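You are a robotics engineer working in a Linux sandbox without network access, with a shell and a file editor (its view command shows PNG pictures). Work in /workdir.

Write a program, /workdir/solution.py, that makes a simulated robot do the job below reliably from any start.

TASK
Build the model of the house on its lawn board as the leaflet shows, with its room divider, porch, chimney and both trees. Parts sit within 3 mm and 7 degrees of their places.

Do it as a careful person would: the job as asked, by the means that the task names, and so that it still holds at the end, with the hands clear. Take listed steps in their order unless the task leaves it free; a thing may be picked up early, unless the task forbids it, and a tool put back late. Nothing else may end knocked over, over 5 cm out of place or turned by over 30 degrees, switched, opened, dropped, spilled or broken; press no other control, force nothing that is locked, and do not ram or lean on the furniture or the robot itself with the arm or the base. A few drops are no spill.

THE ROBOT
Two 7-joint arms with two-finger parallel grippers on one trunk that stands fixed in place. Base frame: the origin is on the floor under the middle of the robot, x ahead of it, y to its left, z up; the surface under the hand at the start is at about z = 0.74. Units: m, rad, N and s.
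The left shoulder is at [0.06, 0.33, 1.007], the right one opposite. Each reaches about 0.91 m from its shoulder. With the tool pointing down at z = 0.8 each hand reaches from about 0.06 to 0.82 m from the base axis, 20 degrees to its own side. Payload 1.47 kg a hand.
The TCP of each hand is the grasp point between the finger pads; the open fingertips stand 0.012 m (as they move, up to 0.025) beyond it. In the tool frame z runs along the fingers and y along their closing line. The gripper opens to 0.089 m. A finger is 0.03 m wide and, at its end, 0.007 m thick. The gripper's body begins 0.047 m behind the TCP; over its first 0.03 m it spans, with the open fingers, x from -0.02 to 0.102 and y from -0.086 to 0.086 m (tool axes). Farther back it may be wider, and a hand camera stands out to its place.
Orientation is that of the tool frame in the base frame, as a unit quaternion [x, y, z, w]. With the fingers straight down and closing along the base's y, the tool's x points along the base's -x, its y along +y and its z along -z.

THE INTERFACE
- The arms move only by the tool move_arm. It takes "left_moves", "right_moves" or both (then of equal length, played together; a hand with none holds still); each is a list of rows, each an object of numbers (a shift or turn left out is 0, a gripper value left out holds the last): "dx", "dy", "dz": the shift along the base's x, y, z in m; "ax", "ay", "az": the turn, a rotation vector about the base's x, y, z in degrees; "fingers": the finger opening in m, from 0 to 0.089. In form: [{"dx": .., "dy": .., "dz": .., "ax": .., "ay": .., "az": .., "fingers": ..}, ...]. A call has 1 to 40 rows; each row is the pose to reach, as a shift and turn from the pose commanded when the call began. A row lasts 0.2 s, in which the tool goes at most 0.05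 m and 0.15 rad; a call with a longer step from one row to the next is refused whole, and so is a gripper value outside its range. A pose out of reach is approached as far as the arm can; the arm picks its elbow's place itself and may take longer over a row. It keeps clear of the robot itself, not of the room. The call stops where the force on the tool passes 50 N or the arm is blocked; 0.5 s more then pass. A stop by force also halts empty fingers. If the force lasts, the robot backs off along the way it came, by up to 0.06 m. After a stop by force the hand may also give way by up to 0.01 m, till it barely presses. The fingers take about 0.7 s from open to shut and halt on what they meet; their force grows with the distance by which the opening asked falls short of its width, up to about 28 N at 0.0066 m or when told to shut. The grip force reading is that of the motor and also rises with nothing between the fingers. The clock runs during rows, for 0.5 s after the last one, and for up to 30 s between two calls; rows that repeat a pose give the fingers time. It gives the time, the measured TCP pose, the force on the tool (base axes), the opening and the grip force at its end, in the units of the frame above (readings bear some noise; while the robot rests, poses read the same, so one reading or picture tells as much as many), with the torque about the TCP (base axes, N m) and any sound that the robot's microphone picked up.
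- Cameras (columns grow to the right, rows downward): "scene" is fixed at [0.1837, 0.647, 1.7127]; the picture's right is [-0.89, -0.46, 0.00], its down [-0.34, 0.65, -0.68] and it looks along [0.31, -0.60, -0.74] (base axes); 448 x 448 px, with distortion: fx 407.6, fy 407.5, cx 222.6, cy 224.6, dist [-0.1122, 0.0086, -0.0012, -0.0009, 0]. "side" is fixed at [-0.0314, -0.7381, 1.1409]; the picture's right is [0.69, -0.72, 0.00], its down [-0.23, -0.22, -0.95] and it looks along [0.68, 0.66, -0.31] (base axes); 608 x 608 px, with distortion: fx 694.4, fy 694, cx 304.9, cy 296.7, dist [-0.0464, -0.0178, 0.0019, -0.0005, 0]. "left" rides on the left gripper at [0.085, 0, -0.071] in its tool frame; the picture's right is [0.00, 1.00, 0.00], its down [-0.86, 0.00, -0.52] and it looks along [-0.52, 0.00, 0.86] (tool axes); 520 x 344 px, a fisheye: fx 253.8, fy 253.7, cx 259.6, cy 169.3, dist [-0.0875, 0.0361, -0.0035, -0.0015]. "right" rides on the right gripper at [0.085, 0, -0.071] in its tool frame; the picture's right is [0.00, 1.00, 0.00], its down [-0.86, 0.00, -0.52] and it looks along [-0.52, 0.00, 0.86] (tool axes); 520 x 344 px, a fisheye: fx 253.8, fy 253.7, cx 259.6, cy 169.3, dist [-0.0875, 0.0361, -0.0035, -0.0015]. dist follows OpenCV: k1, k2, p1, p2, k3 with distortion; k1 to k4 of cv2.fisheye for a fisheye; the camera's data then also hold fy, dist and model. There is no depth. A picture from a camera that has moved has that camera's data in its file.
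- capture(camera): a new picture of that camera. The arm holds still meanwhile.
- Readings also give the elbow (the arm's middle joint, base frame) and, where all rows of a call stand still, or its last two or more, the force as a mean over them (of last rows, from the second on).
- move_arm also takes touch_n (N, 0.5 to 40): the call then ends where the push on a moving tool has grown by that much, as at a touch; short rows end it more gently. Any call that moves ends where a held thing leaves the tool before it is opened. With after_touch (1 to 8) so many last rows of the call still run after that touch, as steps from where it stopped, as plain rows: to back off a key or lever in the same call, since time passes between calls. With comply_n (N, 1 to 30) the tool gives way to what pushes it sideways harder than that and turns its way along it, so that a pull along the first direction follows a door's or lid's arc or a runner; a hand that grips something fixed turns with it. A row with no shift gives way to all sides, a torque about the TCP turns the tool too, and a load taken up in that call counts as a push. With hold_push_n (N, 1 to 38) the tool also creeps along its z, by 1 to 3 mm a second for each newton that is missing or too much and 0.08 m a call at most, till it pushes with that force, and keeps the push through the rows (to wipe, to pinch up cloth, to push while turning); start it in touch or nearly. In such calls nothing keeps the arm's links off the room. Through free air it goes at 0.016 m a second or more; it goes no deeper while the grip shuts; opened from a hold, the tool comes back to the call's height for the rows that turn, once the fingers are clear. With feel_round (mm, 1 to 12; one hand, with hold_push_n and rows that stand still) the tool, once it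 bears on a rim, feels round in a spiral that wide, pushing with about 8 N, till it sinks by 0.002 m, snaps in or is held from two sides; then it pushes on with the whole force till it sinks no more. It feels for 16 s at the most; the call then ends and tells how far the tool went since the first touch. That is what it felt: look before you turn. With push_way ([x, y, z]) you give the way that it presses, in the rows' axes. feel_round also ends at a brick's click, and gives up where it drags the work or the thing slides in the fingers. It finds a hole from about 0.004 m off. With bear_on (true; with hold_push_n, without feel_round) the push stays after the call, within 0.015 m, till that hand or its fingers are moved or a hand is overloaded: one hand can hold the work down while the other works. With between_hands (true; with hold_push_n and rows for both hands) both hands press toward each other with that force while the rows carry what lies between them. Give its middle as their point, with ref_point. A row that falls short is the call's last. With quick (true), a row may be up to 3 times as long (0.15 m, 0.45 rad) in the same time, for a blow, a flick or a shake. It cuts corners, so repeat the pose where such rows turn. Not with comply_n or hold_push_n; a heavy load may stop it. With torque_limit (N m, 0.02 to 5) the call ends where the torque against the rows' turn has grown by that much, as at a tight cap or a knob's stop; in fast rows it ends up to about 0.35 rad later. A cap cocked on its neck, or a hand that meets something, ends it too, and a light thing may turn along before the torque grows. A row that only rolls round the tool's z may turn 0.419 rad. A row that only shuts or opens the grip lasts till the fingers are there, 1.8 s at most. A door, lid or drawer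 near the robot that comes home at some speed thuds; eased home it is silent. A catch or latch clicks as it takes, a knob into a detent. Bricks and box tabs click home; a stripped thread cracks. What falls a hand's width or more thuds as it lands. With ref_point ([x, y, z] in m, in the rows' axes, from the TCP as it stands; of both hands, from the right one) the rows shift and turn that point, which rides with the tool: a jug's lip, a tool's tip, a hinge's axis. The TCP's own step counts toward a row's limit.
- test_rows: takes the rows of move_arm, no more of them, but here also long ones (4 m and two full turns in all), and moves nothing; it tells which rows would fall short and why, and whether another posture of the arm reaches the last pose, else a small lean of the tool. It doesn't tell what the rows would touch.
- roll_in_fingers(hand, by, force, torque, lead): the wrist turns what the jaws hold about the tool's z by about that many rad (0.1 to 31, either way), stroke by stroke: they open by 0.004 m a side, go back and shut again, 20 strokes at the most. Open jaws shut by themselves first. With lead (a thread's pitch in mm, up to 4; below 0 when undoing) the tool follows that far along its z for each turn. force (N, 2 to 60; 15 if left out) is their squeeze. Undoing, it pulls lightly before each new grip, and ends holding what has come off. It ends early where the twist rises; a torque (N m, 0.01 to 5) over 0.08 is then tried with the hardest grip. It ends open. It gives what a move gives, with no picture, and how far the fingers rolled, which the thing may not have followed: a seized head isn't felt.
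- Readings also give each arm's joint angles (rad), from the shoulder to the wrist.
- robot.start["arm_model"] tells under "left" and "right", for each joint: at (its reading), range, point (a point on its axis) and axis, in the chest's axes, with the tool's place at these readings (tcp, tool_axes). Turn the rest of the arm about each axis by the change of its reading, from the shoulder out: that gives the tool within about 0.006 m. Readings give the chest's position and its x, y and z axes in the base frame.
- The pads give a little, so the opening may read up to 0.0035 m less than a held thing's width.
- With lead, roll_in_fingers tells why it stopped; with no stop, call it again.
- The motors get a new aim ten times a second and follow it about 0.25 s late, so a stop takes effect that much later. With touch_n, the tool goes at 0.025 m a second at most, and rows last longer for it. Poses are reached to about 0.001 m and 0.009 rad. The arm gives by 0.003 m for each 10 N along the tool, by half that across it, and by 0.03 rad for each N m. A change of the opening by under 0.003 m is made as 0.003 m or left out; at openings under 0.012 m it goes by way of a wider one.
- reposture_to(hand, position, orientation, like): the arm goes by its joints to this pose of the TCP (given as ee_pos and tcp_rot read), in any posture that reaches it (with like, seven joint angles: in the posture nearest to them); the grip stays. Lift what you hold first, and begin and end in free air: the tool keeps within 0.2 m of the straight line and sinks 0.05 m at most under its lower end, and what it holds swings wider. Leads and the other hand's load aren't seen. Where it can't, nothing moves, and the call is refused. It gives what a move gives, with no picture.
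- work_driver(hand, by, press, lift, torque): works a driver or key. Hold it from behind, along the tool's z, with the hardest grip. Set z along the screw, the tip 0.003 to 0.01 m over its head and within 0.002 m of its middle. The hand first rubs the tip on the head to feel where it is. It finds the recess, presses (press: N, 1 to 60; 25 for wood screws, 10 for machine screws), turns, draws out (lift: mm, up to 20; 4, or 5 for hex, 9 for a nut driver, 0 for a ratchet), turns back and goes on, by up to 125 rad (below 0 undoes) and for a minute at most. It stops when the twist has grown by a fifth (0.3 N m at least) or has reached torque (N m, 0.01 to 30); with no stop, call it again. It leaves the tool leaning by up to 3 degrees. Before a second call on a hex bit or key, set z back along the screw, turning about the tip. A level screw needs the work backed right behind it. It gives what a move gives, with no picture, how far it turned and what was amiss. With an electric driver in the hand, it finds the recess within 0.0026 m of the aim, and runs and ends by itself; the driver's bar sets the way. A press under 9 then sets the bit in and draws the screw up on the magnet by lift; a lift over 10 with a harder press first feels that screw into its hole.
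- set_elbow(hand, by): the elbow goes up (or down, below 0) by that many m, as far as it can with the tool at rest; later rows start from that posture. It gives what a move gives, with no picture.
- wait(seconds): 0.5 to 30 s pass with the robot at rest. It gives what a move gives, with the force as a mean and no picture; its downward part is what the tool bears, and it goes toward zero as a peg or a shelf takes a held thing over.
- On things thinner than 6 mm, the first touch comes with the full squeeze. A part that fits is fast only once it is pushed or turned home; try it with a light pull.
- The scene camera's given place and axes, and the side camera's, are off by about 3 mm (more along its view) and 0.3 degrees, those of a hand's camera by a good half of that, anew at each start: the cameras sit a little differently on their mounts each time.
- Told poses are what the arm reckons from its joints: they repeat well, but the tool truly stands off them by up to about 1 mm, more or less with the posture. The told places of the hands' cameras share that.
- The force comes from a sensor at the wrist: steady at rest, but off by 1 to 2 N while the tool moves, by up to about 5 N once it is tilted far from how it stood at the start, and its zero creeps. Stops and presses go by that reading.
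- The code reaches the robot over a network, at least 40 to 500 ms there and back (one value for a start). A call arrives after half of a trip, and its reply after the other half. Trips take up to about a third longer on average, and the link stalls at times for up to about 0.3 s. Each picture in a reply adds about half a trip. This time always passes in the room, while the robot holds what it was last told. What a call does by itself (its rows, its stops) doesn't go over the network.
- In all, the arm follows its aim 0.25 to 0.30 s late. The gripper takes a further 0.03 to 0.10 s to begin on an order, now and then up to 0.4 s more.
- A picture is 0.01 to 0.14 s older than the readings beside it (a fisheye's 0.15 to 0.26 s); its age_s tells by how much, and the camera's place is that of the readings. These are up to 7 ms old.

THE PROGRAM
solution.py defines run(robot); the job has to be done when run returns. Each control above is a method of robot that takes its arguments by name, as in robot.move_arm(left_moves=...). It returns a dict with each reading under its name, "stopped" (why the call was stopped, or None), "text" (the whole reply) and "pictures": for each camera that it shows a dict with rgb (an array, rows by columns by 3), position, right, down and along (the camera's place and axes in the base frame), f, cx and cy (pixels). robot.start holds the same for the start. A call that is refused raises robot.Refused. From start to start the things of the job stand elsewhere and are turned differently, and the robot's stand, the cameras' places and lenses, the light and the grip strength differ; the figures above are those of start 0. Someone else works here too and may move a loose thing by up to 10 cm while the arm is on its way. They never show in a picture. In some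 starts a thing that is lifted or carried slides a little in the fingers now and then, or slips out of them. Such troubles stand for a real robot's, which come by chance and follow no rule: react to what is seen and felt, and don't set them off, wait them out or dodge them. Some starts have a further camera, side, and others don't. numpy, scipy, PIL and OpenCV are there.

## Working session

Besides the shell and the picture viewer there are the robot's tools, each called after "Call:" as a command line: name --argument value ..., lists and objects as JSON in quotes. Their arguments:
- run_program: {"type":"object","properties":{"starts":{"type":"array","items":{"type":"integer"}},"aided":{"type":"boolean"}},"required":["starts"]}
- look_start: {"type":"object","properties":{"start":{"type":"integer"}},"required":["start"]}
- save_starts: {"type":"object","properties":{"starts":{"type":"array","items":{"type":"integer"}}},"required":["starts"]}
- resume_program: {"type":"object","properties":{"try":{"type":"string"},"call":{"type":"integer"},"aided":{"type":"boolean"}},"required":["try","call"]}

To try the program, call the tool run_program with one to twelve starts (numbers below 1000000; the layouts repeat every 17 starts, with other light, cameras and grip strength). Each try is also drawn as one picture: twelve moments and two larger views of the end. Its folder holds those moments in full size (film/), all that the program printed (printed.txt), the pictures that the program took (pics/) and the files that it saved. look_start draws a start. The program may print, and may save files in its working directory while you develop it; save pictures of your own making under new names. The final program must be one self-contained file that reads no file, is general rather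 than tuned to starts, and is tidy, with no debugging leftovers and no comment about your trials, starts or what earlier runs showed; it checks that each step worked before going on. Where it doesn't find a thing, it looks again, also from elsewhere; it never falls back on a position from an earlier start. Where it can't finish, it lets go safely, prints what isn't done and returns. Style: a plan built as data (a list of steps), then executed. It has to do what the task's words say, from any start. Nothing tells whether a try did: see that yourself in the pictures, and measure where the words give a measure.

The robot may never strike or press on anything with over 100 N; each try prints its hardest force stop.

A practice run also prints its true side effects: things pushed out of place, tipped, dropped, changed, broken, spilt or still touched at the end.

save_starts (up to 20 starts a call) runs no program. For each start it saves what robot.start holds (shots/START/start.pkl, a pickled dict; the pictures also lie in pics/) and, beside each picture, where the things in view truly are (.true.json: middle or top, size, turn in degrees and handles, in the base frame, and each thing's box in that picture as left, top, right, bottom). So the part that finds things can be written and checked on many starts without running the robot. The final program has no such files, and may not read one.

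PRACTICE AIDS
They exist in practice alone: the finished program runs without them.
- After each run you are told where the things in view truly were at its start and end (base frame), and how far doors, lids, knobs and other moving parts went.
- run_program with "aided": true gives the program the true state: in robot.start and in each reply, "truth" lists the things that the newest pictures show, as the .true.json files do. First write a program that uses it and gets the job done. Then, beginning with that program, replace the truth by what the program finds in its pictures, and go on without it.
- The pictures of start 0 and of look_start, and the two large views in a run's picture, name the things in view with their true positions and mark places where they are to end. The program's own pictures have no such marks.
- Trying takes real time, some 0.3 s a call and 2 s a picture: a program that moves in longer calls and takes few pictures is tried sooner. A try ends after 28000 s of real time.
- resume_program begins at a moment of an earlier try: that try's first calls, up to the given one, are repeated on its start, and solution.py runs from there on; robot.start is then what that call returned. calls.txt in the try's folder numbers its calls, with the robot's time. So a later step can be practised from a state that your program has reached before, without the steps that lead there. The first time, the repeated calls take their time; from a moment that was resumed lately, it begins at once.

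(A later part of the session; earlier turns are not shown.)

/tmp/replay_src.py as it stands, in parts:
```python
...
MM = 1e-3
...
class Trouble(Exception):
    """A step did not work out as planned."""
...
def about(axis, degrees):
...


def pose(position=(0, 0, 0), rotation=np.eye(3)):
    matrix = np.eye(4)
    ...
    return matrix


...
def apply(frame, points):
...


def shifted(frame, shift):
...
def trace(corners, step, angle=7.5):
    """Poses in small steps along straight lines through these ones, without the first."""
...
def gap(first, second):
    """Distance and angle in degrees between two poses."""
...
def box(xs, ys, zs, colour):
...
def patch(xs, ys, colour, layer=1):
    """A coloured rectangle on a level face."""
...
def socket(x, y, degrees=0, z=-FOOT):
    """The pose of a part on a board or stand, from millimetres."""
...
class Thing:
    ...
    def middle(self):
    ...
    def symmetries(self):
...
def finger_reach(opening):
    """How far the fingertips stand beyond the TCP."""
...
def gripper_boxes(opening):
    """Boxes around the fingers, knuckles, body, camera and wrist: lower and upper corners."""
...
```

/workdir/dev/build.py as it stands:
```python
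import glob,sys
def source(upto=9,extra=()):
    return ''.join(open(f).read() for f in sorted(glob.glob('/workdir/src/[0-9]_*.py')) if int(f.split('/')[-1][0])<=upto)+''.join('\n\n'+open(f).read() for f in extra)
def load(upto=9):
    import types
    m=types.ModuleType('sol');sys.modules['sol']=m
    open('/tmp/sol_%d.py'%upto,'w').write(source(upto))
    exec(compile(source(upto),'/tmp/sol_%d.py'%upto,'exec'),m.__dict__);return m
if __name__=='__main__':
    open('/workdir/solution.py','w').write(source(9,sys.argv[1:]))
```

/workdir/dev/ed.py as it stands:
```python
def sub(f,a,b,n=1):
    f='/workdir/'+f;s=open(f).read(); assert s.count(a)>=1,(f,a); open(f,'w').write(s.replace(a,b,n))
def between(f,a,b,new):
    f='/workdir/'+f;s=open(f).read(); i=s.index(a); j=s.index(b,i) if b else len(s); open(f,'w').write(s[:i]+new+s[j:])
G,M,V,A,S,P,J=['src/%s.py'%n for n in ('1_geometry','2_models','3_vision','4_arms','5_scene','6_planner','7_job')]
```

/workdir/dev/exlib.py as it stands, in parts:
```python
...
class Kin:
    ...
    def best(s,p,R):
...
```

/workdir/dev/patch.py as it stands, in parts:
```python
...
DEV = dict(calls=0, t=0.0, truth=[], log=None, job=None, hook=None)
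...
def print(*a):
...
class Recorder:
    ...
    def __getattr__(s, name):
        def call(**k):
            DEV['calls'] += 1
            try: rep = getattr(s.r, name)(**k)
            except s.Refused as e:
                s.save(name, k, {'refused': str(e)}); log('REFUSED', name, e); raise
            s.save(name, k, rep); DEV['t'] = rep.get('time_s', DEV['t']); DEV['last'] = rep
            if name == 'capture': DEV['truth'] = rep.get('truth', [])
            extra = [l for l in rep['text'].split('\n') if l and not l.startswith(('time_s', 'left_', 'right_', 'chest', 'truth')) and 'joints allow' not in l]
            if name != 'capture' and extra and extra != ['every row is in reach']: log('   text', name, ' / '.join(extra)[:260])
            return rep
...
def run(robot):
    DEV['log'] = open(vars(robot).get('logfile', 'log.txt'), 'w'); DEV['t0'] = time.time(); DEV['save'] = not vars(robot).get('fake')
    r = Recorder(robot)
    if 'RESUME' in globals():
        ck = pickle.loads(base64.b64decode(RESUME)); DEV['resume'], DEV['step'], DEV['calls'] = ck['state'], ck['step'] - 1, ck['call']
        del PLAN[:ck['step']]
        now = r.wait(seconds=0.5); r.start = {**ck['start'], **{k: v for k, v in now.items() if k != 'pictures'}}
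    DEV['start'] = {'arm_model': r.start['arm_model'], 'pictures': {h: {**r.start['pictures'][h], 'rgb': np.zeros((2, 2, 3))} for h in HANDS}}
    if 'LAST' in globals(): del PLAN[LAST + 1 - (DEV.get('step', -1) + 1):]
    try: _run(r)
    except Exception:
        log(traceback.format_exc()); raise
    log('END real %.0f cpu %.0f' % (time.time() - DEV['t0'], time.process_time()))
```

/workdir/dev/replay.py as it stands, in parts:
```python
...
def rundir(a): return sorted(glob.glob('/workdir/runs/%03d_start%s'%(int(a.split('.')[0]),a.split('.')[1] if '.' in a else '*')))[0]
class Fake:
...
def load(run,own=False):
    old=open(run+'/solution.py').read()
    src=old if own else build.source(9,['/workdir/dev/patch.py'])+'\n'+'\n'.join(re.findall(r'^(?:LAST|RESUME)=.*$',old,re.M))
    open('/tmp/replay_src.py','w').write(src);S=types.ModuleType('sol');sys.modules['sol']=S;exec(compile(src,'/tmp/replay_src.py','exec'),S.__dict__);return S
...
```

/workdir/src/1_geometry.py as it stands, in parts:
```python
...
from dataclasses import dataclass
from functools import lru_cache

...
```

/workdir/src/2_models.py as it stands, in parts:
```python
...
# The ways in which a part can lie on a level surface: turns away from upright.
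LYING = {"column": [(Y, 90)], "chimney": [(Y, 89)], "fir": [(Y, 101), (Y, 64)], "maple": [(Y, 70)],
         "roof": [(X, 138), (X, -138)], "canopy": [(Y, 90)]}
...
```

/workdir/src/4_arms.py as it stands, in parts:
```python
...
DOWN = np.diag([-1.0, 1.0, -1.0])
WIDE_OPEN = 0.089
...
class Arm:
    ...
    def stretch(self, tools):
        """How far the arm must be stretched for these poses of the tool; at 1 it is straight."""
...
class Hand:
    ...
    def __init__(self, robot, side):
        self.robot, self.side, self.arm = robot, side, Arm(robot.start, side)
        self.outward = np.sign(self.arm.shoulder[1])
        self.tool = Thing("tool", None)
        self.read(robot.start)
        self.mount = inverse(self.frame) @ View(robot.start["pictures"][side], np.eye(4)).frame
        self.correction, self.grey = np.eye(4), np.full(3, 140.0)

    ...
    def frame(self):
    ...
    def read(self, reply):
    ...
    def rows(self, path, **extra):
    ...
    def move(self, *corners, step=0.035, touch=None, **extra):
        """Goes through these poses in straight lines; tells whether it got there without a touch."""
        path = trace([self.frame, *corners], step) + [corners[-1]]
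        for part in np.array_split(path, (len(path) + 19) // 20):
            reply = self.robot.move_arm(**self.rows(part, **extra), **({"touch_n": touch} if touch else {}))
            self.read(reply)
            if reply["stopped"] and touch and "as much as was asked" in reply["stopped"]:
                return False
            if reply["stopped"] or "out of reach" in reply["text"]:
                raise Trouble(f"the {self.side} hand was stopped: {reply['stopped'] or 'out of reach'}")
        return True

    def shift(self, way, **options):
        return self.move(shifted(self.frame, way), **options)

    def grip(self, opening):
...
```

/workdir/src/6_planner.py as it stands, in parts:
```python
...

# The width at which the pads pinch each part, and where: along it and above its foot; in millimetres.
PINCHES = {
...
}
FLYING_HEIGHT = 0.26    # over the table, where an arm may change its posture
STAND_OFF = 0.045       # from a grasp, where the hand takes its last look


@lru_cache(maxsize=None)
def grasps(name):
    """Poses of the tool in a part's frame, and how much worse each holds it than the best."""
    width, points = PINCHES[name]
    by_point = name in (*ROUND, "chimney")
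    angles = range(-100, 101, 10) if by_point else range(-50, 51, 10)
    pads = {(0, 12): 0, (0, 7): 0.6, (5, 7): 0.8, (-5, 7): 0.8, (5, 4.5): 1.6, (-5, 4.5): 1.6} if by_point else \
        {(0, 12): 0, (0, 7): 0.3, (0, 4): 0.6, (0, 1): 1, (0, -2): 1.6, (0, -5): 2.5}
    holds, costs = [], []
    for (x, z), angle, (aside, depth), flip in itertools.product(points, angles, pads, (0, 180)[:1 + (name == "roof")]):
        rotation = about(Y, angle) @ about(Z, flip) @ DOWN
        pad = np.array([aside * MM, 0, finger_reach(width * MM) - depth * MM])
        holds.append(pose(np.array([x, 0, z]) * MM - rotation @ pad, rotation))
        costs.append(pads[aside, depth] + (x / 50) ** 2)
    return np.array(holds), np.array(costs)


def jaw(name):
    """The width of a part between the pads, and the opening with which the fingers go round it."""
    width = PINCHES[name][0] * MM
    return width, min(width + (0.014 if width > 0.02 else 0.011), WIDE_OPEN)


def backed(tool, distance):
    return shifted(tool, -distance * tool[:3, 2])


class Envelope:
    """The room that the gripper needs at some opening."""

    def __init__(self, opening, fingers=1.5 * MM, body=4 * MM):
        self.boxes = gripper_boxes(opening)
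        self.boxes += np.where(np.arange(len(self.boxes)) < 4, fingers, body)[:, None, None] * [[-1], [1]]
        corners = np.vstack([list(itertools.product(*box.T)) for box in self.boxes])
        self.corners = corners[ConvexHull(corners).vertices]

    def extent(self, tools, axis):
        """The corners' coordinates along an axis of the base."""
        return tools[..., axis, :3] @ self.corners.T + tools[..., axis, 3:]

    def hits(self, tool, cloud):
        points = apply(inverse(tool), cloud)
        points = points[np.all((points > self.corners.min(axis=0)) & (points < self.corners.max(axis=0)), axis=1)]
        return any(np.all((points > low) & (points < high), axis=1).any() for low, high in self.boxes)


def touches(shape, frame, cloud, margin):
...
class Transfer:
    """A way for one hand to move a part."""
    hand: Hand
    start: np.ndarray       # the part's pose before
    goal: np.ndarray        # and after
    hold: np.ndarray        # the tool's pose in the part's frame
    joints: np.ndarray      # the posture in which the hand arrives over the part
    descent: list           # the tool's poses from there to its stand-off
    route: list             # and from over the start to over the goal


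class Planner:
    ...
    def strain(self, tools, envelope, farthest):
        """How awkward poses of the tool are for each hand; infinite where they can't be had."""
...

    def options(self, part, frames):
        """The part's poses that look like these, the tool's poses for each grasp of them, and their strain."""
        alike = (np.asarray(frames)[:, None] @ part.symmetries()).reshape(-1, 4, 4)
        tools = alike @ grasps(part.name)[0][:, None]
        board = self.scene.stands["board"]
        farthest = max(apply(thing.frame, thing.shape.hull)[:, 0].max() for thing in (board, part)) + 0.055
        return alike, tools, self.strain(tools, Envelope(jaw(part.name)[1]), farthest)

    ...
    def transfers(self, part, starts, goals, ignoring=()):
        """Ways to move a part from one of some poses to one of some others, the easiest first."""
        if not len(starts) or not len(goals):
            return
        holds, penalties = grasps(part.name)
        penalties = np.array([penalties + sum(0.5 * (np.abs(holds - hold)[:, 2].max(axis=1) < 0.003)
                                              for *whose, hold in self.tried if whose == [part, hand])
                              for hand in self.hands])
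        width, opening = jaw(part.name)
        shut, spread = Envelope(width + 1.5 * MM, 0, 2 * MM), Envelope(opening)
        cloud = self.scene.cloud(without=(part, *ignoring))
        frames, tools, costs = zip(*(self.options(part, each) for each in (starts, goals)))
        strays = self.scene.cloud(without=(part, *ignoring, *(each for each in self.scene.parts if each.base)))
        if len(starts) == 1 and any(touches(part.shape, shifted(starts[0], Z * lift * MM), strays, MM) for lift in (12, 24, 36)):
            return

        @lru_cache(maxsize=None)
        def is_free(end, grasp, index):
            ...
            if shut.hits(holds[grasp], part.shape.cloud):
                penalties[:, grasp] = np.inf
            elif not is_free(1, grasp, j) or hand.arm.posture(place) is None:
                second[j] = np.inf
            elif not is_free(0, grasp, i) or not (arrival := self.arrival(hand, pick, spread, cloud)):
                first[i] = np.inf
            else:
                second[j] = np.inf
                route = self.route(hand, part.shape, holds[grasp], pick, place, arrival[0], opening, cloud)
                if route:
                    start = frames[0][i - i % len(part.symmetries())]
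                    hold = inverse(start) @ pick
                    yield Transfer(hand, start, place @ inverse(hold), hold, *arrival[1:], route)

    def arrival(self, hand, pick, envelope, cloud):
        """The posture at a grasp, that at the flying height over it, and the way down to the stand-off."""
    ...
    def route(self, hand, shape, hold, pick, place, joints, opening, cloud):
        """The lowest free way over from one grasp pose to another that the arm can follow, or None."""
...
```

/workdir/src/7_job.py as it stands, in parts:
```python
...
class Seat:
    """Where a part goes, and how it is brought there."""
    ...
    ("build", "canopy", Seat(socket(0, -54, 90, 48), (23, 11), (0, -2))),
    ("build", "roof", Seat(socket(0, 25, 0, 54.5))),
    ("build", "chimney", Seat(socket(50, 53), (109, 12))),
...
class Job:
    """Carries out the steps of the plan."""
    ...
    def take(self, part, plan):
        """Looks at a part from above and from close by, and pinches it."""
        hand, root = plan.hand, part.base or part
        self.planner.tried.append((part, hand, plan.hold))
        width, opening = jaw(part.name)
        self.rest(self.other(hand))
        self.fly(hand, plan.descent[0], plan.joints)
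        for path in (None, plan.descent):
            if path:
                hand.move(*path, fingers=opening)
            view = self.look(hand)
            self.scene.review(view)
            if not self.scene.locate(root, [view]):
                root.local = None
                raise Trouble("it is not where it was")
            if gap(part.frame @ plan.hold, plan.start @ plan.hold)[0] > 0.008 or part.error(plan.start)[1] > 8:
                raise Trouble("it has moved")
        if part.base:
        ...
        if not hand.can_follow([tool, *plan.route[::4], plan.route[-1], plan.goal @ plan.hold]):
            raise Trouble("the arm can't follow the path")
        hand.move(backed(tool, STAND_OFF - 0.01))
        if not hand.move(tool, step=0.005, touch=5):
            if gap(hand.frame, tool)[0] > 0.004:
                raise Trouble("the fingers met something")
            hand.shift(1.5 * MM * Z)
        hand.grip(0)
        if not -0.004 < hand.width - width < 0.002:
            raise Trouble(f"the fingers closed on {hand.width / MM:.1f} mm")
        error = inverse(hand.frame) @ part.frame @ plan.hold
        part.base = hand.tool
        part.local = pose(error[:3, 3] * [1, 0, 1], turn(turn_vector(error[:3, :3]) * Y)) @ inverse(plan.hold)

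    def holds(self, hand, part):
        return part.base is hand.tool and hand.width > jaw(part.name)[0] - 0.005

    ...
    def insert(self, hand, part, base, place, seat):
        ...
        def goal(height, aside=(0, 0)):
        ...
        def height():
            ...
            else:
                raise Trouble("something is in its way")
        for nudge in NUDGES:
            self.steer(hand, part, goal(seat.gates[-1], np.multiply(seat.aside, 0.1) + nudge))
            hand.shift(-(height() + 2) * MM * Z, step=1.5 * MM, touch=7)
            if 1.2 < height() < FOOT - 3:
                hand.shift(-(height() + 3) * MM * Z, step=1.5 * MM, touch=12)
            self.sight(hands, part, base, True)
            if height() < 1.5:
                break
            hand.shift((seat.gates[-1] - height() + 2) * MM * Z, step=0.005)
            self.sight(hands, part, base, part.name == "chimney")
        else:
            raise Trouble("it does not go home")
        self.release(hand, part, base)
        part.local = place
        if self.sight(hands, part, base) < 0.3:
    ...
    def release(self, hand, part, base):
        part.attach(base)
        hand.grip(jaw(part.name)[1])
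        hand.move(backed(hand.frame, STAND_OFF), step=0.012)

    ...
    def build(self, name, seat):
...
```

```bash
cd /workdir/dev; python3 - <<'EOF'
from ed import *
between(P,'# The width at which the pads','def backed(','''FLYING_HEIGHT = 0.26    # over the table, where an arm may change its posture
STAND_OFF = 0.045       # from a grasp, where the hand takes its last look

# Where a pinched point may lie on the pads (aside of their middle, short of their tips; mm), and at what cost.
ON_POINT = {(0, 12): 0, (0, 7): 0.6, (5, 7): 0.8, (5, 4.5): 1.6, (10, 3.5): 2.5}
ON_RIM = {(0, 12): 0, (0, 7): 0.3, (0, 4): 0.6, (0, 1): 1, (0, -2): 1.6, (0, -5): 2.5}
ON_SHEET = {(0, 7): 0, (0, 3): 0.3, (0, 1.5): 0.8, (7, 1.5): 1.3, (12, 1.5): 2}


@dataclass(eq=False)
class Pinch:
    """A way to hold a part, in its own frame and in millimetres."""
    across: float           # its width between the pads
    points: list            # the middles between the pads
    pads: dict
    sweep: int = 50         # degrees by which the hand may lean either way round the closing line
    closing: tuple = (0, 1, 0)
    side: tuple = (0, 0, 1)     # from where the hand comes

    @property
    def width(self):
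        return self.across * MM

    @property
    def opening(self):
        return min(self.width + (0.014 if self.across > 20 else 0.011), WIDE_OPEN)

    @cached_property
    def grasps(self):
        """Poses of the tool in the part's frame, and how much worse each holds it than the best."""
        axes = np.array([np.cross(self.closing, self.side), self.closing, self.side]).T
        pads = {(way * aside, depth): cost for (aside, depth), cost in self.pads.items() for way in (1, -1)}
        holds, costs = [], []
        for point, angle, (aside, depth), flip in itertools.product(
                self.points, range(-self.sweep, self.sweep + 1, 10), pads, (0, 180)):
            rotation = axes @ about(Y, angle) @ about(Z, flip) @ DOWN
            pad = np.array([aside * MM, 0, finger_reach(self.width) - depth * MM])
            holds.append(pose(np.array(point) * MM - rotation @ pad, rotation))
            costs.append(pads[aside, depth] + (np.hypot(*point[:2]) / 50) ** 2)
        return np.array(holds), np.array(costs)


def by_rim(xs, z, across=8, sweep=50):
    return Pinch(across, [(x, 0, z) for x in xs], ON_RIM, sweep)


def by_height(xs, height):
    return Pinch(height, [(x, 0, height / 2) for x in xs], ON_SHEET, 0, (0, 0, 1), (0, 1, 0))


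# The first pinch of a part suits its seat; the others are for picking it up where that one can't.
PINCHES = {
    "divider": [by_rim((0, -28, 28), 58), by_height((0, -18, 18), 68)],
    "door": [by_rim((0,), 41, sweep=90), Pinch(24, [(0, 0, 41), (0, 0, 30)], ON_SHEET, 100, (1, 0, 0))],
    "doorway wall": [by_rim((0, -28, 28, -56, 56), 65), by_height((-43, 43), 75)],
    "window wall": [by_rim((0, -28, 28, -56, 56), 65), by_height((0, -25, 25, -45, 45), 75)],
    "gable": [Pinch(8, [(0, 0, 95), (-28, 0, 80), (28, 0, 80)], ON_RIM),
              Pinch(80, [(0, 0, -8.5)], {(0, 3): 0, (0, 1.5): 0.5}, 0, (1, 0, 0), (0, 1, 0))],
    "column": [Pinch(10, [(0, 0, 44)], ON_POINT, 100)],
    "canopy": [Pinch(80, [(0, 0, 5)], ON_SHEET), Pinch(46, [(0, y, 5) for y in (0, -20, 20)], ON_SHEET, 50, (1, 0, 0))],
    "roof": [by_rim((0, -25, 25, -50, 50), 57, 9.6)],
    "chimney": [Pinch(22, [(0, 0, 133)], ON_POINT, 100), Pinch(17.7, [(0, 0, z) for z in (105, 70, 35)], ON_POINT, 130)],
    "maple": [Pinch(38, [(0, 0, 44)], ON_POINT, 100)],
    "fir": [Pinch(34, [(0, 0, 31)], ON_POINT, 100)],
}


''')
sub(G,'from functools import lru_cache','from functools import cached_property, lru_cache')
between(P,'class Envelope:','    def extent(','''class Envelope:
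    """The room that the gripper needs at some opening, and to shut from there to some width."""

    def __init__(self, opening, fingers=1.5 * MM, body=4 * MM, width=None):
        self.boxes = gripper_boxes(opening)
        self.boxes += np.where(np.arange(len(self.boxes)) < 4, fingers, body)[:, None, None] * [[-1], [1]]
        self.boxes[:2, 1, 2] = finger_reach(width) + 0.5 * MM if width else self.boxes[:2, 1, 2]
        corners = np.vstack([list(itertools.product(*box.T)) for box in self.boxes])
        self.corners = corners[ConvexHull(corners).vertices]

''')
sub(P,'''    hand: Hand
    start:''','''    hand: Hand
    pinch: Pinch
    start:''')
between(P,'    def options(self','        @lru_cache(maxsize=None)\n        def is_free','''    def options(self, part, pinch, frames):
        """The part's poses that look like these, the tool's poses for each grasp of them, and their strain."""
        alike = (np.asarray(frames)[:, None] @ part.symmetries()).reshape(-1, 4, 4)
        tools = alike @ pinch.grasps[0][:, None]
        board = self.scene.stands["board"]
        farthest = max(apply(thing.frame, thing.shape.hull)[:, 0].max() for thing in (board, part)) + 0.055
        return alike, tools, self.strain(tools, Envelope(pinch.opening, 0.5 * MM, width=pinch.width), farthest)

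    def effort(self, part, frame):
        """The least strain with which a part can be held at some pose."""
        pinch = PINCHES[part.name][0]
        return np.min(self.options(part, pinch, [frame])[2].min(axis=(0, 2)) + pinch.grasps[1])

    def is_covered(self, part, ignoring=()):
        """Whether something loose lies on a part."""
        strays = self.scene.cloud(without=(part, *ignoring, *(each for each in self.scene.parts if each.base)))
        return any(touches(part.shape, shifted(part.frame, Z * lift * MM), strays, MM) for lift in (12, 24, 36))

    def transfers(self, part, starts, goals, ignoring=()):
        """Ways to move a part from one of some poses to one of some others, the easiest first."""
        if len(starts) and len(goals) and not (np.array_equal(starts[0], part.frame) and self.is_covered(part, ignoring)):
            cloud = self.scene.cloud(without=(part, *ignoring))
            for pinch in PINCHES[part.name]:
                yield from self.transfers_by(pinch, part, starts, goals, cloud)

    def transfers_by(self, pinch, part, starts, goals, cloud):
        holds, penalties = pinch.grasps
        penalties = np.array([penalties + sum(0.5 * (np.abs(holds - hold)[:, 2].max(axis=1) < 0.003)
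                                              for *whose, hold in self.tried if whose == [part, hand])
                              for hand in self.hands])
        shut, spread = Envelope(pinch.width + 1.5 * MM, 0, 2 * MM), Envelope(pinch.opening, width=pinch.width)
        frames, tools, costs = zip(*(self.options(part, pinch, each) for each in (starts, goals)))

''')
sub(P,'route = self.route(hand, part.shape, holds[grasp], pick, place, arrival[0], opening, cloud)','route = self.route(hand, part.shape, holds[grasp], pick, place, arrival[0], pinch.opening, cloud)')
sub(P,'yield Transfer(hand, start,','yield Transfer(hand, pinch, start,')
sub(J,'''        width, opening = jaw(part.name)
''','''        hand.pinch = plan.pinch
''')
sub(J,'hand.move(*path, fingers=opening)','hand.move(*path, fingers=plan.pinch.opening)')
sub(J,'hand.width - width < 0.002','hand.width - plan.pinch.width < 0.002')
sub(J,'hand.width > jaw(part.name)[0] - 0.005','hand.width > hand.pinch.width - 0.005')
sub(J,'hand.grip(jaw(part.name)[1])','hand.grip(hand.pinch.opening)')
sub(A,'self.correction, self.grey = np.eye(4), np.full(3, 140.0)','self.correction, self.grey, self.pinch = np.eye(4), np.full(3, 140.0), None')
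sub(J,'Seat(socket(0, 25, 0, 54.5))','Seat(socket(0, 25, 0, 55.5))')
sub(J,'if height() < 1.5:','if height() < 2:')
sub(A,'''                raise Trouble(f"the {self.side} hand was stopped: {reply['stopped'] or 'out of reach'}")
        return True
''','''                raise Trouble(f"the {self.side} hand was stopped: {reply['stopped'] or 'out of reach'}")
        if not touch and gap(self.frame, corners[-1])[0] > 0.003:       # the arm had given way to a push before
            self.read(self.robot.move_arm(**self.rows(trace([self.frame, corners[-1]], 0.01))))
        return True
''')
sub(M,'''LYING = {"column"''','''LYING = {"door": [(X, 90), (Y, 90)], "column"''')
sub('dev/patch.py',"            DEV['calls'] += 1\n","            DEV['calls'] += 1\n            if DEV['t'] - DEV.setdefault('t1', DEV['t']) > globals().get('CAP', 1500): raise SystemExit('dev time cap')\n")
sub('dev/patch.py',"    except Exception:\n","    except SystemExit as e: print(e)\n    except Exception:\n")
EOF
cat > ck.py <<'EOF'
# planner experiments from a checkpoint
import build,pickle,numpy as np,types,time,replay
np.set_printoptions(precision=3,suppress=True,linewidth=200)
S=build.load(7)
def job_at(run,step):
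    d=replay.rundir(run);ck=pickle.load(open(d+'/step%d.pkl'%step,'rb'));st=ck['state']
    start=replay.Fake(d).start
    if 'arm_model' not in start: start={**ck['start'],**start,'pictures':ck['start']['pictures']}
    j=S.Job(types.SimpleNamespace(start=start));ev=j.scene.everything
    for t,(l,b) in zip(ev,st['things']): t.local,t.base=l,None if b is None else ev[b]
    j.scene.table,j.area,j.pulls=st['table'],st['area'],st['pulls'];j.built={ev[i]:S.Seat(**s) for i,s in st['built']}
    j.by={t.name:t for t in ev[::-1]};return j
def desc(plan):
    h=plan.hand;a,b=plan.start@plan.hold,plan.goal@plan.hold;t=lambda f:np.degrees(np.arccos(min(1,-f[2,2])))
    return '%s w%g t%.0f/%.0f s%.2f/%.2f hold%s'%(h.side[0],plan.pinch.across,t(a),t(b),h.arm.stretch(a),h.arm.stretch(b),(plan.hold[:3,3]*1e3).round())
def first(gen):
    t=time.time();p=next(iter(gen),None);return (desc(p) if p else None),'%.1fs'%(time.time()-t)
EOF
python3 - <<'EOF'
from ck import *
j=job_at('12.1',16);m=j.by['maple'];print(m.frame[:3],j.planner.is_covered(m));g=j.board.frame@S.socket(122,-55)
print(first(j.planner.transfers(m,[m.frame],[g])),first(j.planner.transfers(m,[g],[g])),first(j.planner.transfers(m,[m.frame],[m.frame])))
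print([(t.name,t.middle.round(3)) for t in j.scene.loose])
j=job_at('12.6',12);m=j.by['canopy'];g=j.board.frame@S.socket(0,-54,90,48)
print(first(j.planner.transfers(m,[m.frame],[g])),first(j.planner.transfers(m,[g],[g])),first(j.planner.transfers(m,[m.frame],[m.frame])))
EOF
tail -n 14 ../runs/012_start1/log.txt | grep -v PRINT | cut -c1-170
```

```text
[[-0.309  0.95   0.043  0.614]
 [-0.95  -0.31   0.019 -0.139]
 [ 0.032 -0.035  0.999  0.741]] True
(None, '0.0s') ('r w38 t0/0 s0.88/0.88 hold[ 0. -0. 57.]', '0.1s') (None, '0.0s')
[('board', array([0.681, 0.102, 0.75 ])), ('rack', array([0.721, 0.425, 0.749])), ('holder', array([ 0.552, -0.192,  0.749])), ('maple', array([ 0.615, -0.138,  0.773])), ('fir', array([0.504, 0.37 , 0.755]))]
('l w80 t0/0 s0.65/0.85 hold[-12.   0.  20.]', '0.4s') ('r w80 t0/0 s0.79/0.79 hold[-0.  0. 14.]', '0.1s') ('l w80 t0/0 s0.65/0.65 hold[-12.   0.  20.]', '0.1s')
 889  1282   fit [888, 889] chimney [-0.   0.  -0.  -0.2 -0.  -0. ] [94 98] c0.64 true[-0.9  1.5  0.2] t0 | cam [-1.   1.7  1.  -0.  -0.1  0.2] | board [ 0.2  0.5  0.2 -0
 889  1282  sight 0.95 chimney on board [50.5 52.7 -8.8] lean [-0.2  0.1] yaw 89.9 true[-0.9  1.5 -0.2] t0
 889  1282 STEP 15 push_back board real 1454 cpu 161
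 889  1282 STEP 16 build maple real 1454 cpu 161
 890  1287   grip r 0.048 w48.0 F [-0.9, 0.0, 0.6]
 891  1288   move r by [-14.8  -0.2  26.1] err [-0.3 -0.   0.1  0.   0.   0. ] F [-0.9, -0.2, 0.6] w48.0 
 891  1288 END real 1464 cpu 169
```

```bash
cd /workdir; ls; ls src dev runs; wc -l src/*; nproc; free -g
```

```text
data
dev
pics
runs
shots
solution.py
src
start0
view
dev:
b1.py
b2.py
bench.py
build.py
cal.pkl
cal_board.pkl
ck.py
ed.py
ex1.py
ex2.py
ex3.py
ex4.py
ex5.py
ex6.py
exlib.py
firs.pkl
geo.py
kin.py
lay.py
mk.py
mont.py
patch.py
poses.pkl
replay.py
rot.py
s1.py
sights.py
sim.py
simall.sh
slides.py
summ.py
t1.py
t10.py
t11.py
t12.py
t13.py
t2.py
t3.py
t4.py
t5.py
t6.py
t7.py
t8.py
t9.py
vis.py

runs:
002_start0
003_start0
004_start0
005_start0
006_start0
006_start1
006_start2
006_start3
006_start4
006_start5
007_start0
008_start8
009_start8
010_start2
010_start8
011_start0
011_start10
011_start11
011_start2
011_start6
011_start8
012_start1
012_start10
012_start11
012_start12
012_start14
012_start2
012_start3
012_start4
012_start5
012_start6
012_start7
012_start9

src:
1_geometry.py
2_models.py
3_vision.py
4_arms.py
5_scene.py
6_planner.py
7_job.py
  188 src/1_geometry.py
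  179 src/2_models.py
  342 src/3_vision.py
  152 src/4_arms.py
  127 src/5_scene.py
  275 src/6_planner.py
  430 src/7_job.py
 1693 total
2
               total        used        free      shared  buff/cache   available
Mem:               3           0           3           0           0           3
Swap:              0           0           0
```

```bash
cd /workdir; cat src/1_geometry* src/2_*
```

```text
"""Builds the model house on its lawn board, in the order of the leaflet.

The program keeps a small 3D model of every part, fits these models to the pictures of the
two hand cameras, and plans each grasp against them.  Lengths are in metres, except in the
part drawings and wherever MM stands beside a number.
"""
import itertools
from dataclasses import dataclass
from functools import cached_property, lru_cache

import cv2
import numpy as np
from scipy.spatial import ConvexHull
from scipy.spatial.transform import Rotation

MM = 1e-3
X, Y, Z = np.eye(3)
HANDS = ("left", "right")


class Trouble(Exception):
    """A step did not work out as planned."""


# ---------------------------------------------------------------------------- geometry

def unit(vectors):
    return vectors / (np.linalg.norm(vectors, axis=-1, keepdims=True) + 1e-12)


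def turn(vectors):
    """Rotation matrices of rotation vectors."""
    return Rotation.from_rotvec(vectors).as_matrix()


def turn_vector(matrices):
    return Rotation.from_matrix(matrices).as_rotvec()


def about(axis, degrees):
    return turn(np.radians(degrees) * np.asarray(axis, float))


def pose(position=(0, 0, 0), rotation=np.eye(3)):
    matrix = np.eye(4)
    matrix[:3, :3], matrix[:3, 3] = rotation, position
    return matrix


def inverse(frame):
    return pose(-frame[:3, :3].T @ frame[:3, 3], frame[:3, :3].T)


def apply(frame, points):
    return points @ frame[:3, :3].T + frame[:3, 3]


def shifted(frame, shift):
    return pose(frame[:3, 3] + shift, frame[:3, :3])


def turned(frame, rotation, pivot):
    return pose(pivot + rotation @ (frame[:3, 3] - pivot), rotation @ frame[:3, :3])


def between(first, second, share):
    rotation = turn(share * turn_vector(second[:3, :3] @ first[:3, :3].T)) @ first[:3, :3]
    return pose((1 - share) * first[:3, 3] + share * second[:3, 3], rotation)


def trace(corners, step, angle=7.5):
    """Poses in small steps along straight lines through these ones, without the first."""
    path = []
    for first, second in zip(corners, corners[1:]):
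        count = int(np.max(np.divide(gap(first, second), (step, angle)))) + 1
        path += [between(first, second, (k + 1) / count) for k in range(count)]
    return path


def gap(first, second):
    """Distance and angle in degrees between two poses."""
    angle = np.linalg.norm(turn_vector(second[:3, :3] @ first[:3, :3].T))
    return np.linalg.norm(second[:3, 3] - first[:3, 3]), np.degrees(angle)


def slant(first, second):
    """Angle in degrees between two unit vectors."""
    return np.degrees(np.arccos(np.clip(first @ second, -1, 1)))


def swing(first, second):
    """The smallest rotation that takes one unit vector to another."""
    return about(unit(np.cross(first, second)), slant(first, second))


class Solid:
    """A convex body of one colour, given by its corners in millimetres."""

    def __init__(self, corners, colour):
        self.corners, self.colour = np.array(corners, float) * MM, colour
        hull = ConvexHull(self.corners)
        normals = hull.equations[:, :3]
        kinds, face = np.unique(np.argmax(normals @ normals.T > 0.99999, axis=1), return_inverse=True)
        self.planes = hull.equations[kinds]
        self.triangles, self.normals = self.corners[hull.simplices], normals
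        self.edges = [(*self.corners[np.delete(hull.simplices[i], k)], normals[i], normals[j])
                      for i, others in enumerate(hull.neighbors) for k, j in enumerate(others)
                      if face[i] < face[j]]


def box(xs, ys, zs, colour):
    return Solid(list(itertools.product(xs, ys, zs)), colour)


def plate(outline, ys, colour):
    """A plate with this outline in x and z."""
    return Solid([(x, y, z) for x, z in outline for y in ys], colour)


def lathe(profile, colour, middle=(0, 0), sides=20):
    """A round body from pairs of radius and height."""
    angles = np.arange(sides) * 2 * np.pi / sides
    return Solid([(middle[0] + r * np.cos(a), middle[1] + r * np.sin(a), z)
                  for r, z in profile for a in angles], colour)


class Shape:
    """A union of solids, with points along its edges and on its surface."""

    def __init__(self, solids, spacing=3 * MM):
        self.planes = np.vstack([solid.planes for solid in solids])
        counts = [len(solid.planes) for solid in solids]
        self.firsts = np.cumsum([0] + counts[:-1])
        self.owner = np.repeat(np.arange(len(solids)), counts)
        self.colours = np.array([COLOUR_NAMES.index(solid.colour) for solid in solids])
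        corners = np.vstack([solid.corners for solid in solids])
        self.hull = corners[ConvexHull(corners).vertices]
        self.middle = (corners.min(0) + corners.max(0)) / 2
        self.radius = np.linalg.norm(corners - self.middle, axis=1).max()
        random = np.random.default_rng(0)
        self._sample_edges(solids, spacing, random)
        self._sample_surface(solids, spacing, random)

    def _sample_edges(self, solids, spacing, random):
        rows = []
        for start, end, first, second in (edge for solid in solids for edge in solid.edges):
            length = np.linalg.norm(end - start)
            count = max(1, round(length / spacing * 2))
            for share in (np.arange(count) + 0.5) / count:
                rows.append([*(start + share * (end - start)), *unit(end - start), *first, *second,
                             length / count * random.random() ** -1])
        rows = np.array(rows)
        rows = rows[self.depth(rows[:, :3]) > -0.3 * MM]
        self.edge_points, self.edge_ways = rows[:, :3], rows[:, 3:6]
        self.edge_normals, self.edge_rank = (rows[:, 6:9], rows[:, 9:12]), rows[:, 12]
        self.edge_sharp = np.sum(rows[:, 6:9] * rows[:, 9:12], axis=1) < 0.8

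    def _sample_surface(self, solids, spacing, random):
        triangles = np.vstack([solid.triangles for solid in solids])
        normals = np.vstack([solid.normals for solid in solids])
        colours = np.repeat(self.colours, [len(solid.triangles) for solid in solids])
        sides = triangles[:, 1:] - triangles[:, :1]
        areas = np.linalg.norm(np.cross(sides[:, 0], sides[:, 1]), axis=1) / 2
        count = max(600, int(areas.sum() / spacing ** 2))
        chosen = random.choice(len(areas), count, p=areas / areas.sum())
        points = np.einsum("nk,nkd->nd", random.dirichlet(np.ones(3), count), triangles[chosen])
        outer = self.depth(points + 0.01 * MM * normals[chosen]) > 0
        self.points, self.normals = points[outer], normals[chosen][outer]
        self.point_colours, self.area = colours[chosen][outer], areas.sum() * outer.mean()
        self.cloud = np.vstack([self.points, self.edge_points[self.edge_sharp][::2], self.hull])

    def depth(self, points):
        """Roughly how far the points lie outside the shape; below zero they are inside."""
        heights = points @ self.planes[:, :3].T + self.planes[:, 3]
        return np.maximum.reduceat(heights, self.firsts, axis=1).min(axis=1)

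    def cast(self, origin, ways):
        """Distance, colour and surface normal where rays from one origin meet the shape."""
        slopes = ways @ self.planes[:, :3].T
        slopes[slopes == 0] = 1e-12
        reach = -(self.planes[:, :3] @ origin + self.planes[:, 3]) / slopes
        entries = np.where(slopes < 0, reach, -np.inf)
        enter = np.maximum.reduceat(entries, self.firsts, axis=1)
        leave = np.minimum.reduceat(np.where(slopes > 0, reach, np.inf), self.firsts, axis=1)
        enter[(enter > leave) | (enter < 0)] = np.inf
        solid = enter.argmin(axis=1)
        plane = np.where(self.owner == solid[:, None], entries, -np.inf).argmax(axis=1)
        return enter.min(axis=1), self.colours[solid], self.planes[plane, :3]


# ---------------------------------------------------------------------------- the kit

# Mean and spread of log(red / green), log(blue / green) and log brightness, against the table.
COLOURS = {
    "table": (0.0, 0.0, -0.1, 0.018, 0.018, 0.17),
    "lawn": (-0.26, -0.5, -0.45, 0.03, 0.05, 0.18),
    "soil": (0.2, -0.2, -1.35, 0.06, 0.09, 0.2),
    "floor": (0.23, -0.4, -0.2, 0.025, 0.04, 0.2),
    "white": (0.01, -0.045, 0.0, 0.018, 0.028, 0.28),
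    "hole": (0.15, -0.28, -1.3, 0.15, 0.2, 0.45),
    "wood": (0.2, -0.32, -0.3, 0.03, 0.045, 0.28),
    "yellow": (0.22, -0.96, -0.45, 0.04, 0.13, 0.28),
    "cream": (0.06, -0.15, -0.25, 0.027, 0.04, 0.33),
    "blue": (-0.13, 0.09, -0.45, 0.027, 0.03, 0.3),
    "pane": (-0.05, 0.04, -0.8, 0.06, 0.07, 0.33),
    "red": (0.8, -0.15, -0.8, 0.13, 0.1, 0.3),
    "brick": (0.47, -0.14, -0.7, 0.08, 0.045, 0.25),
    "stone": (0.0, -0.03, -0.2, 0.018, 0.022, 0.25),
    "slate": (-0.05, 0.08, -0.65, 0.02, 0.027, 0.22),
    "orange": (0.5, -0.63, -0.5, 0.05, 0.07, 0.28),
    "bark": (0.22, -0.25, -0.85, 0.07, 0.08, 0.28),
    "needles": (-0.33, -0.24, -0.9, 0.05, 0.05, 0.25),
    "black": (0.01, -0.03, -1.4, 0.04, 0.06, 0.25),
}
COLOUR_NAMES = list(COLOURS)

FOOT = 8            # how deep a foot goes into its slot
BOARD_HEIGHT = 20
STAND_HEIGHT = 18
PITCH = 36 / 55     # slope of the roof
RIDGE = 48.5        # height of the roof's underside, at the ridge, over its lowest edge


def patch(xs, ys, colour, layer=1):
    """A coloured rectangle on a level face."""
    return box(xs, ys, (-1, 0.02 * layer), colour)


def bore(middle, radius):
    return lathe([(radius, -1), (radius, 0.06)], "hole", middle, sides=12)


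def slot(middle, length, width=8):
    (x, y), a, b = middle, length / 2 + 0.1, width / 2 + 0.1
    return patch((x - a, x + a), (y - b, y + b), "hole", layer=3)


def tab(middle, length, width=8, colour="wood", height=FOOT + 1):
    rings = [(-1, 0), (0, 3), (0, height)]
    return Solid([(middle + i * (length / 2 + less), j * (width / 2 + less), z)
                  for less, z in rings for i in (-1, 1) for j in (-1, 1)], colour)


def window(x):
    return box((x - 10.8, x + 10.8), (-4.1, 4.1), (34.3, 58), "pane")


def post(radius, height, colour):
    return lathe([(radius - 1, 0), (radius, 3), (radius, height)], colour)


def board_shape():
    solids = [box((-150, 150), (-100, 100), (-BOARD_HEIGHT, 0), "soil"),
              patch((-150, 150), (-100, 100), "lawn"), patch((-85.2, 85.2), (-30.1, 80.1), "floor", 2),
              patch((-40.2, 40.2), (-72, -30.1), "white", 2), patch((-16.2, 16.2), (-100, -72), "white", 2),
              slot((0, 76), 120), slot((0, -26), 16), slot((-35, 25), 8, 60), slot((50, 53), 18, 18)]
    for side in (-1, 1):
        solids += [slot((81 * side, 25), 8, 80), slot((43 * side, -26), 40),
                   bore((28 * side, -54), 5.2), bore((122 * side, -55), 4.1)]
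    return Shape(solids, spacing=5 * MM)


def roof_shape():
    def slab(section, side, ys, colour):
        return Solid([(x, side * y, RIDGE - PITCH * y + z) for x, z in section for y in ys], colour)

    solids = [box((-96, 96), (-4.8, 4.8), (RIDGE, 63), "slate"),
              slab(itertools.product((40, 60), (4.6, 5.7)), 1, (18, 38), "hole")]
    for side in (-1, 1):
        solids.append(slab(itertools.product((-96, 96), (0, 5.6)), side, (0, 66.2), "slate"))
        solids += [slab([(86 * end, 1), (92 * end, 1), (92 * end, -5.2), (91 * end, -5.2)], side, (0, 66), "white")
                   for end in (-1, 1)]
    return Shape(solids, spacing=4 * MM)


def make_shapes():
    ball = [(19 * np.sin(a), 44 - 19 * np.cos(a)) for a in np.linspace(0.15, np.pi - 0.15, 10)]
    tiers = [[(17, 26.3), (17, 34.3), (8.5, 46)], [(13.5, 44.5), (13.5, 51.5), (7, 66)],
             [(9, 64), (9, 69.5), (2.5, 85)]]
    return {
        "board": board_shape(),
        "rack": Shape([box((-82, 82), (-110, 110), (-STAND_HEIGHT, 0), "wood"),
                       slot((0, -88), 60), slot((-43, -44), 40), slot((43, -44), 40),
                       slot((0, 0), 120), slot((0, 44), 80), slot((0, 88), 80)], spacing=5 * MM),
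        "holder": Shape([box((-80, 80), (-50, 50), (-STAND_HEIGHT, 0), "wood"),
                         slot((-56, -28), 16), bore((0, -28), 5.2), bore((56, -28), 5.2),
                         bore((-56, 28), 4.1), bore((0, 28), 4.1), slot((56, 28), 18, 18)], spacing=4 * MM),
        "divider": Shape([box((-46.5, 46.5), (-4, 4), (FOOT, 68), "yellow"), tab(0, 60)]),
        "door": Shape([box((-12, 12), (-4, 4), (FOOT, 52), "red"), tab(0, 16)], spacing=2 * MM),
        "doorway wall": Shape([box((-76.5, -13), (-4, 4), (FOOT, 75), "cream"),
                               box((13, 76.5), (-4, 4), (FOOT, 75), "cream"),
                               box((-20, 20), (-4, 4), (54, 75), "cream"),
                               tab(-43, 40), tab(43, 40), window(-52), window(52)]),
        "window wall": Shape([box((-76.5, 76.5), (-4, 4), (FOOT, 75), "cream"), tab(0, 120),
                              window(-50), window(0), window(50)]),
        "gable": Shape([plate([(-55, FOOT), (55, FOOT), (55, 75), (0, 111), (-55, 75)], (-4, 4), "blue"),
                        tab(0, 80), window(0)]),
        "column": Shape([post(5, 56, "white"), lathe([(2.6, 55), (2.6, 61.5), (1.8, 64)], "white", sides=12)],
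                        spacing=2 * MM),
        "canopy": Shape([box((-23, 23), (-40, 40), (0, 10), "slate")]
                        + [lathe([(2.9, -0.06), (2.9, 10.06)], "hole", (0, y), 12) for y in (-28, 28)]),
        "roof": roof_shape(),
        "chimney": Shape([tab(0, 17.7, 17.7, "brick", 132), box((-11, 11), (-11, 11), (130.5, 136), "stone")]),
        "maple": Shape([post(4, 28, "bark"), lathe(ball, "orange", sides=24)], spacing=2 * MM),
        "fir": Shape([post(4, 28, "bark")] + [lathe(tier, "needles") for tier in tiers], spacing=2 * MM),
    }


SHAPES = make_shapes()
ROUND = ("column", "maple", "fir")
TURNS_ALIKE = {"roof": 1, "chimney": 4, **dict.fromkeys(ROUND, 24)}

# The ways in which a part can lie on a level surface: turns away from upright.
LYING = {"door": [(X, 90), (Y, 90)], "column": [(Y, 90)], "chimney": [(Y, 89)], "fir": [(Y, 101), (Y, 64)], "maple": [(Y, 70)],
         "roof": [(X, 138), (X, -138)], "canopy": [(Y, 90)]}


def socket(x, y, degrees=0, z=-FOOT):
    """The pose of a part on a board or stand, from millimetres."""
    return pose(np.array([x, y, z]) * MM, about(Z, degrees))


STOCK = {
    "rack": [("divider", socket(0, -88)), ("doorway wall", socket(0, -44)), ("window wall", socket(0, 0)),
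             ("gable", socket(0, 44)), ("gable", socket(0, 88))],
    "holder": [("door", socket(-56, -28)), ("column", socket(0, -28)), ("column", socket(56, -28)),
               ("chimney", socket(56, 28))],
}
TREE_SOCKETS = [socket(-56, 28), socket(0, 28)]


class Thing:
    """Something on the table and where it is believed to be; it moves with its base, if it has one."""

    def __init__(self, name, shape, local=None, base=None):
        self.name, self.shape, self.local, self.base = name, shape, local, base

    @property
    def frame(self):
        return self.local if self.base is None else self.base.frame @ self.local

    @frame.setter
    def frame(self, frame):
        self.local = frame if self.base is None else inverse(self.base.frame) @ frame

    @property
    def middle(self):
        return apply(self.frame, self.shape.middle)

    def attach(self, base):
        frame, self.base = self.frame, base
        self.frame = frame

    def symmetries(self):
        count = TURNS_ALIKE.get(self.name, 2)
        return np.array([pose(rotation=about(Z, 360 * k / count)) for k in range(count)])

    def resting(self, rotation, level):
        """The pose over the origin in which it touches a level surface."""
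        return pose((0, 0, level - (self.shape.hull @ rotation[2]).min()), rotation)

    def error(self, goal):
        """Distance and angle from a pose, allowing for its symmetry."""
        distance = np.linalg.norm(self.middle - apply(goal, self.shape.middle))
        if self.name in ROUND:
            return distance, slant(self.frame[:3, 2], goal[:3, 2])
        return distance, min(gap(self.frame, goal @ symmetry)[1] for symmetry in self.symmetries())
```

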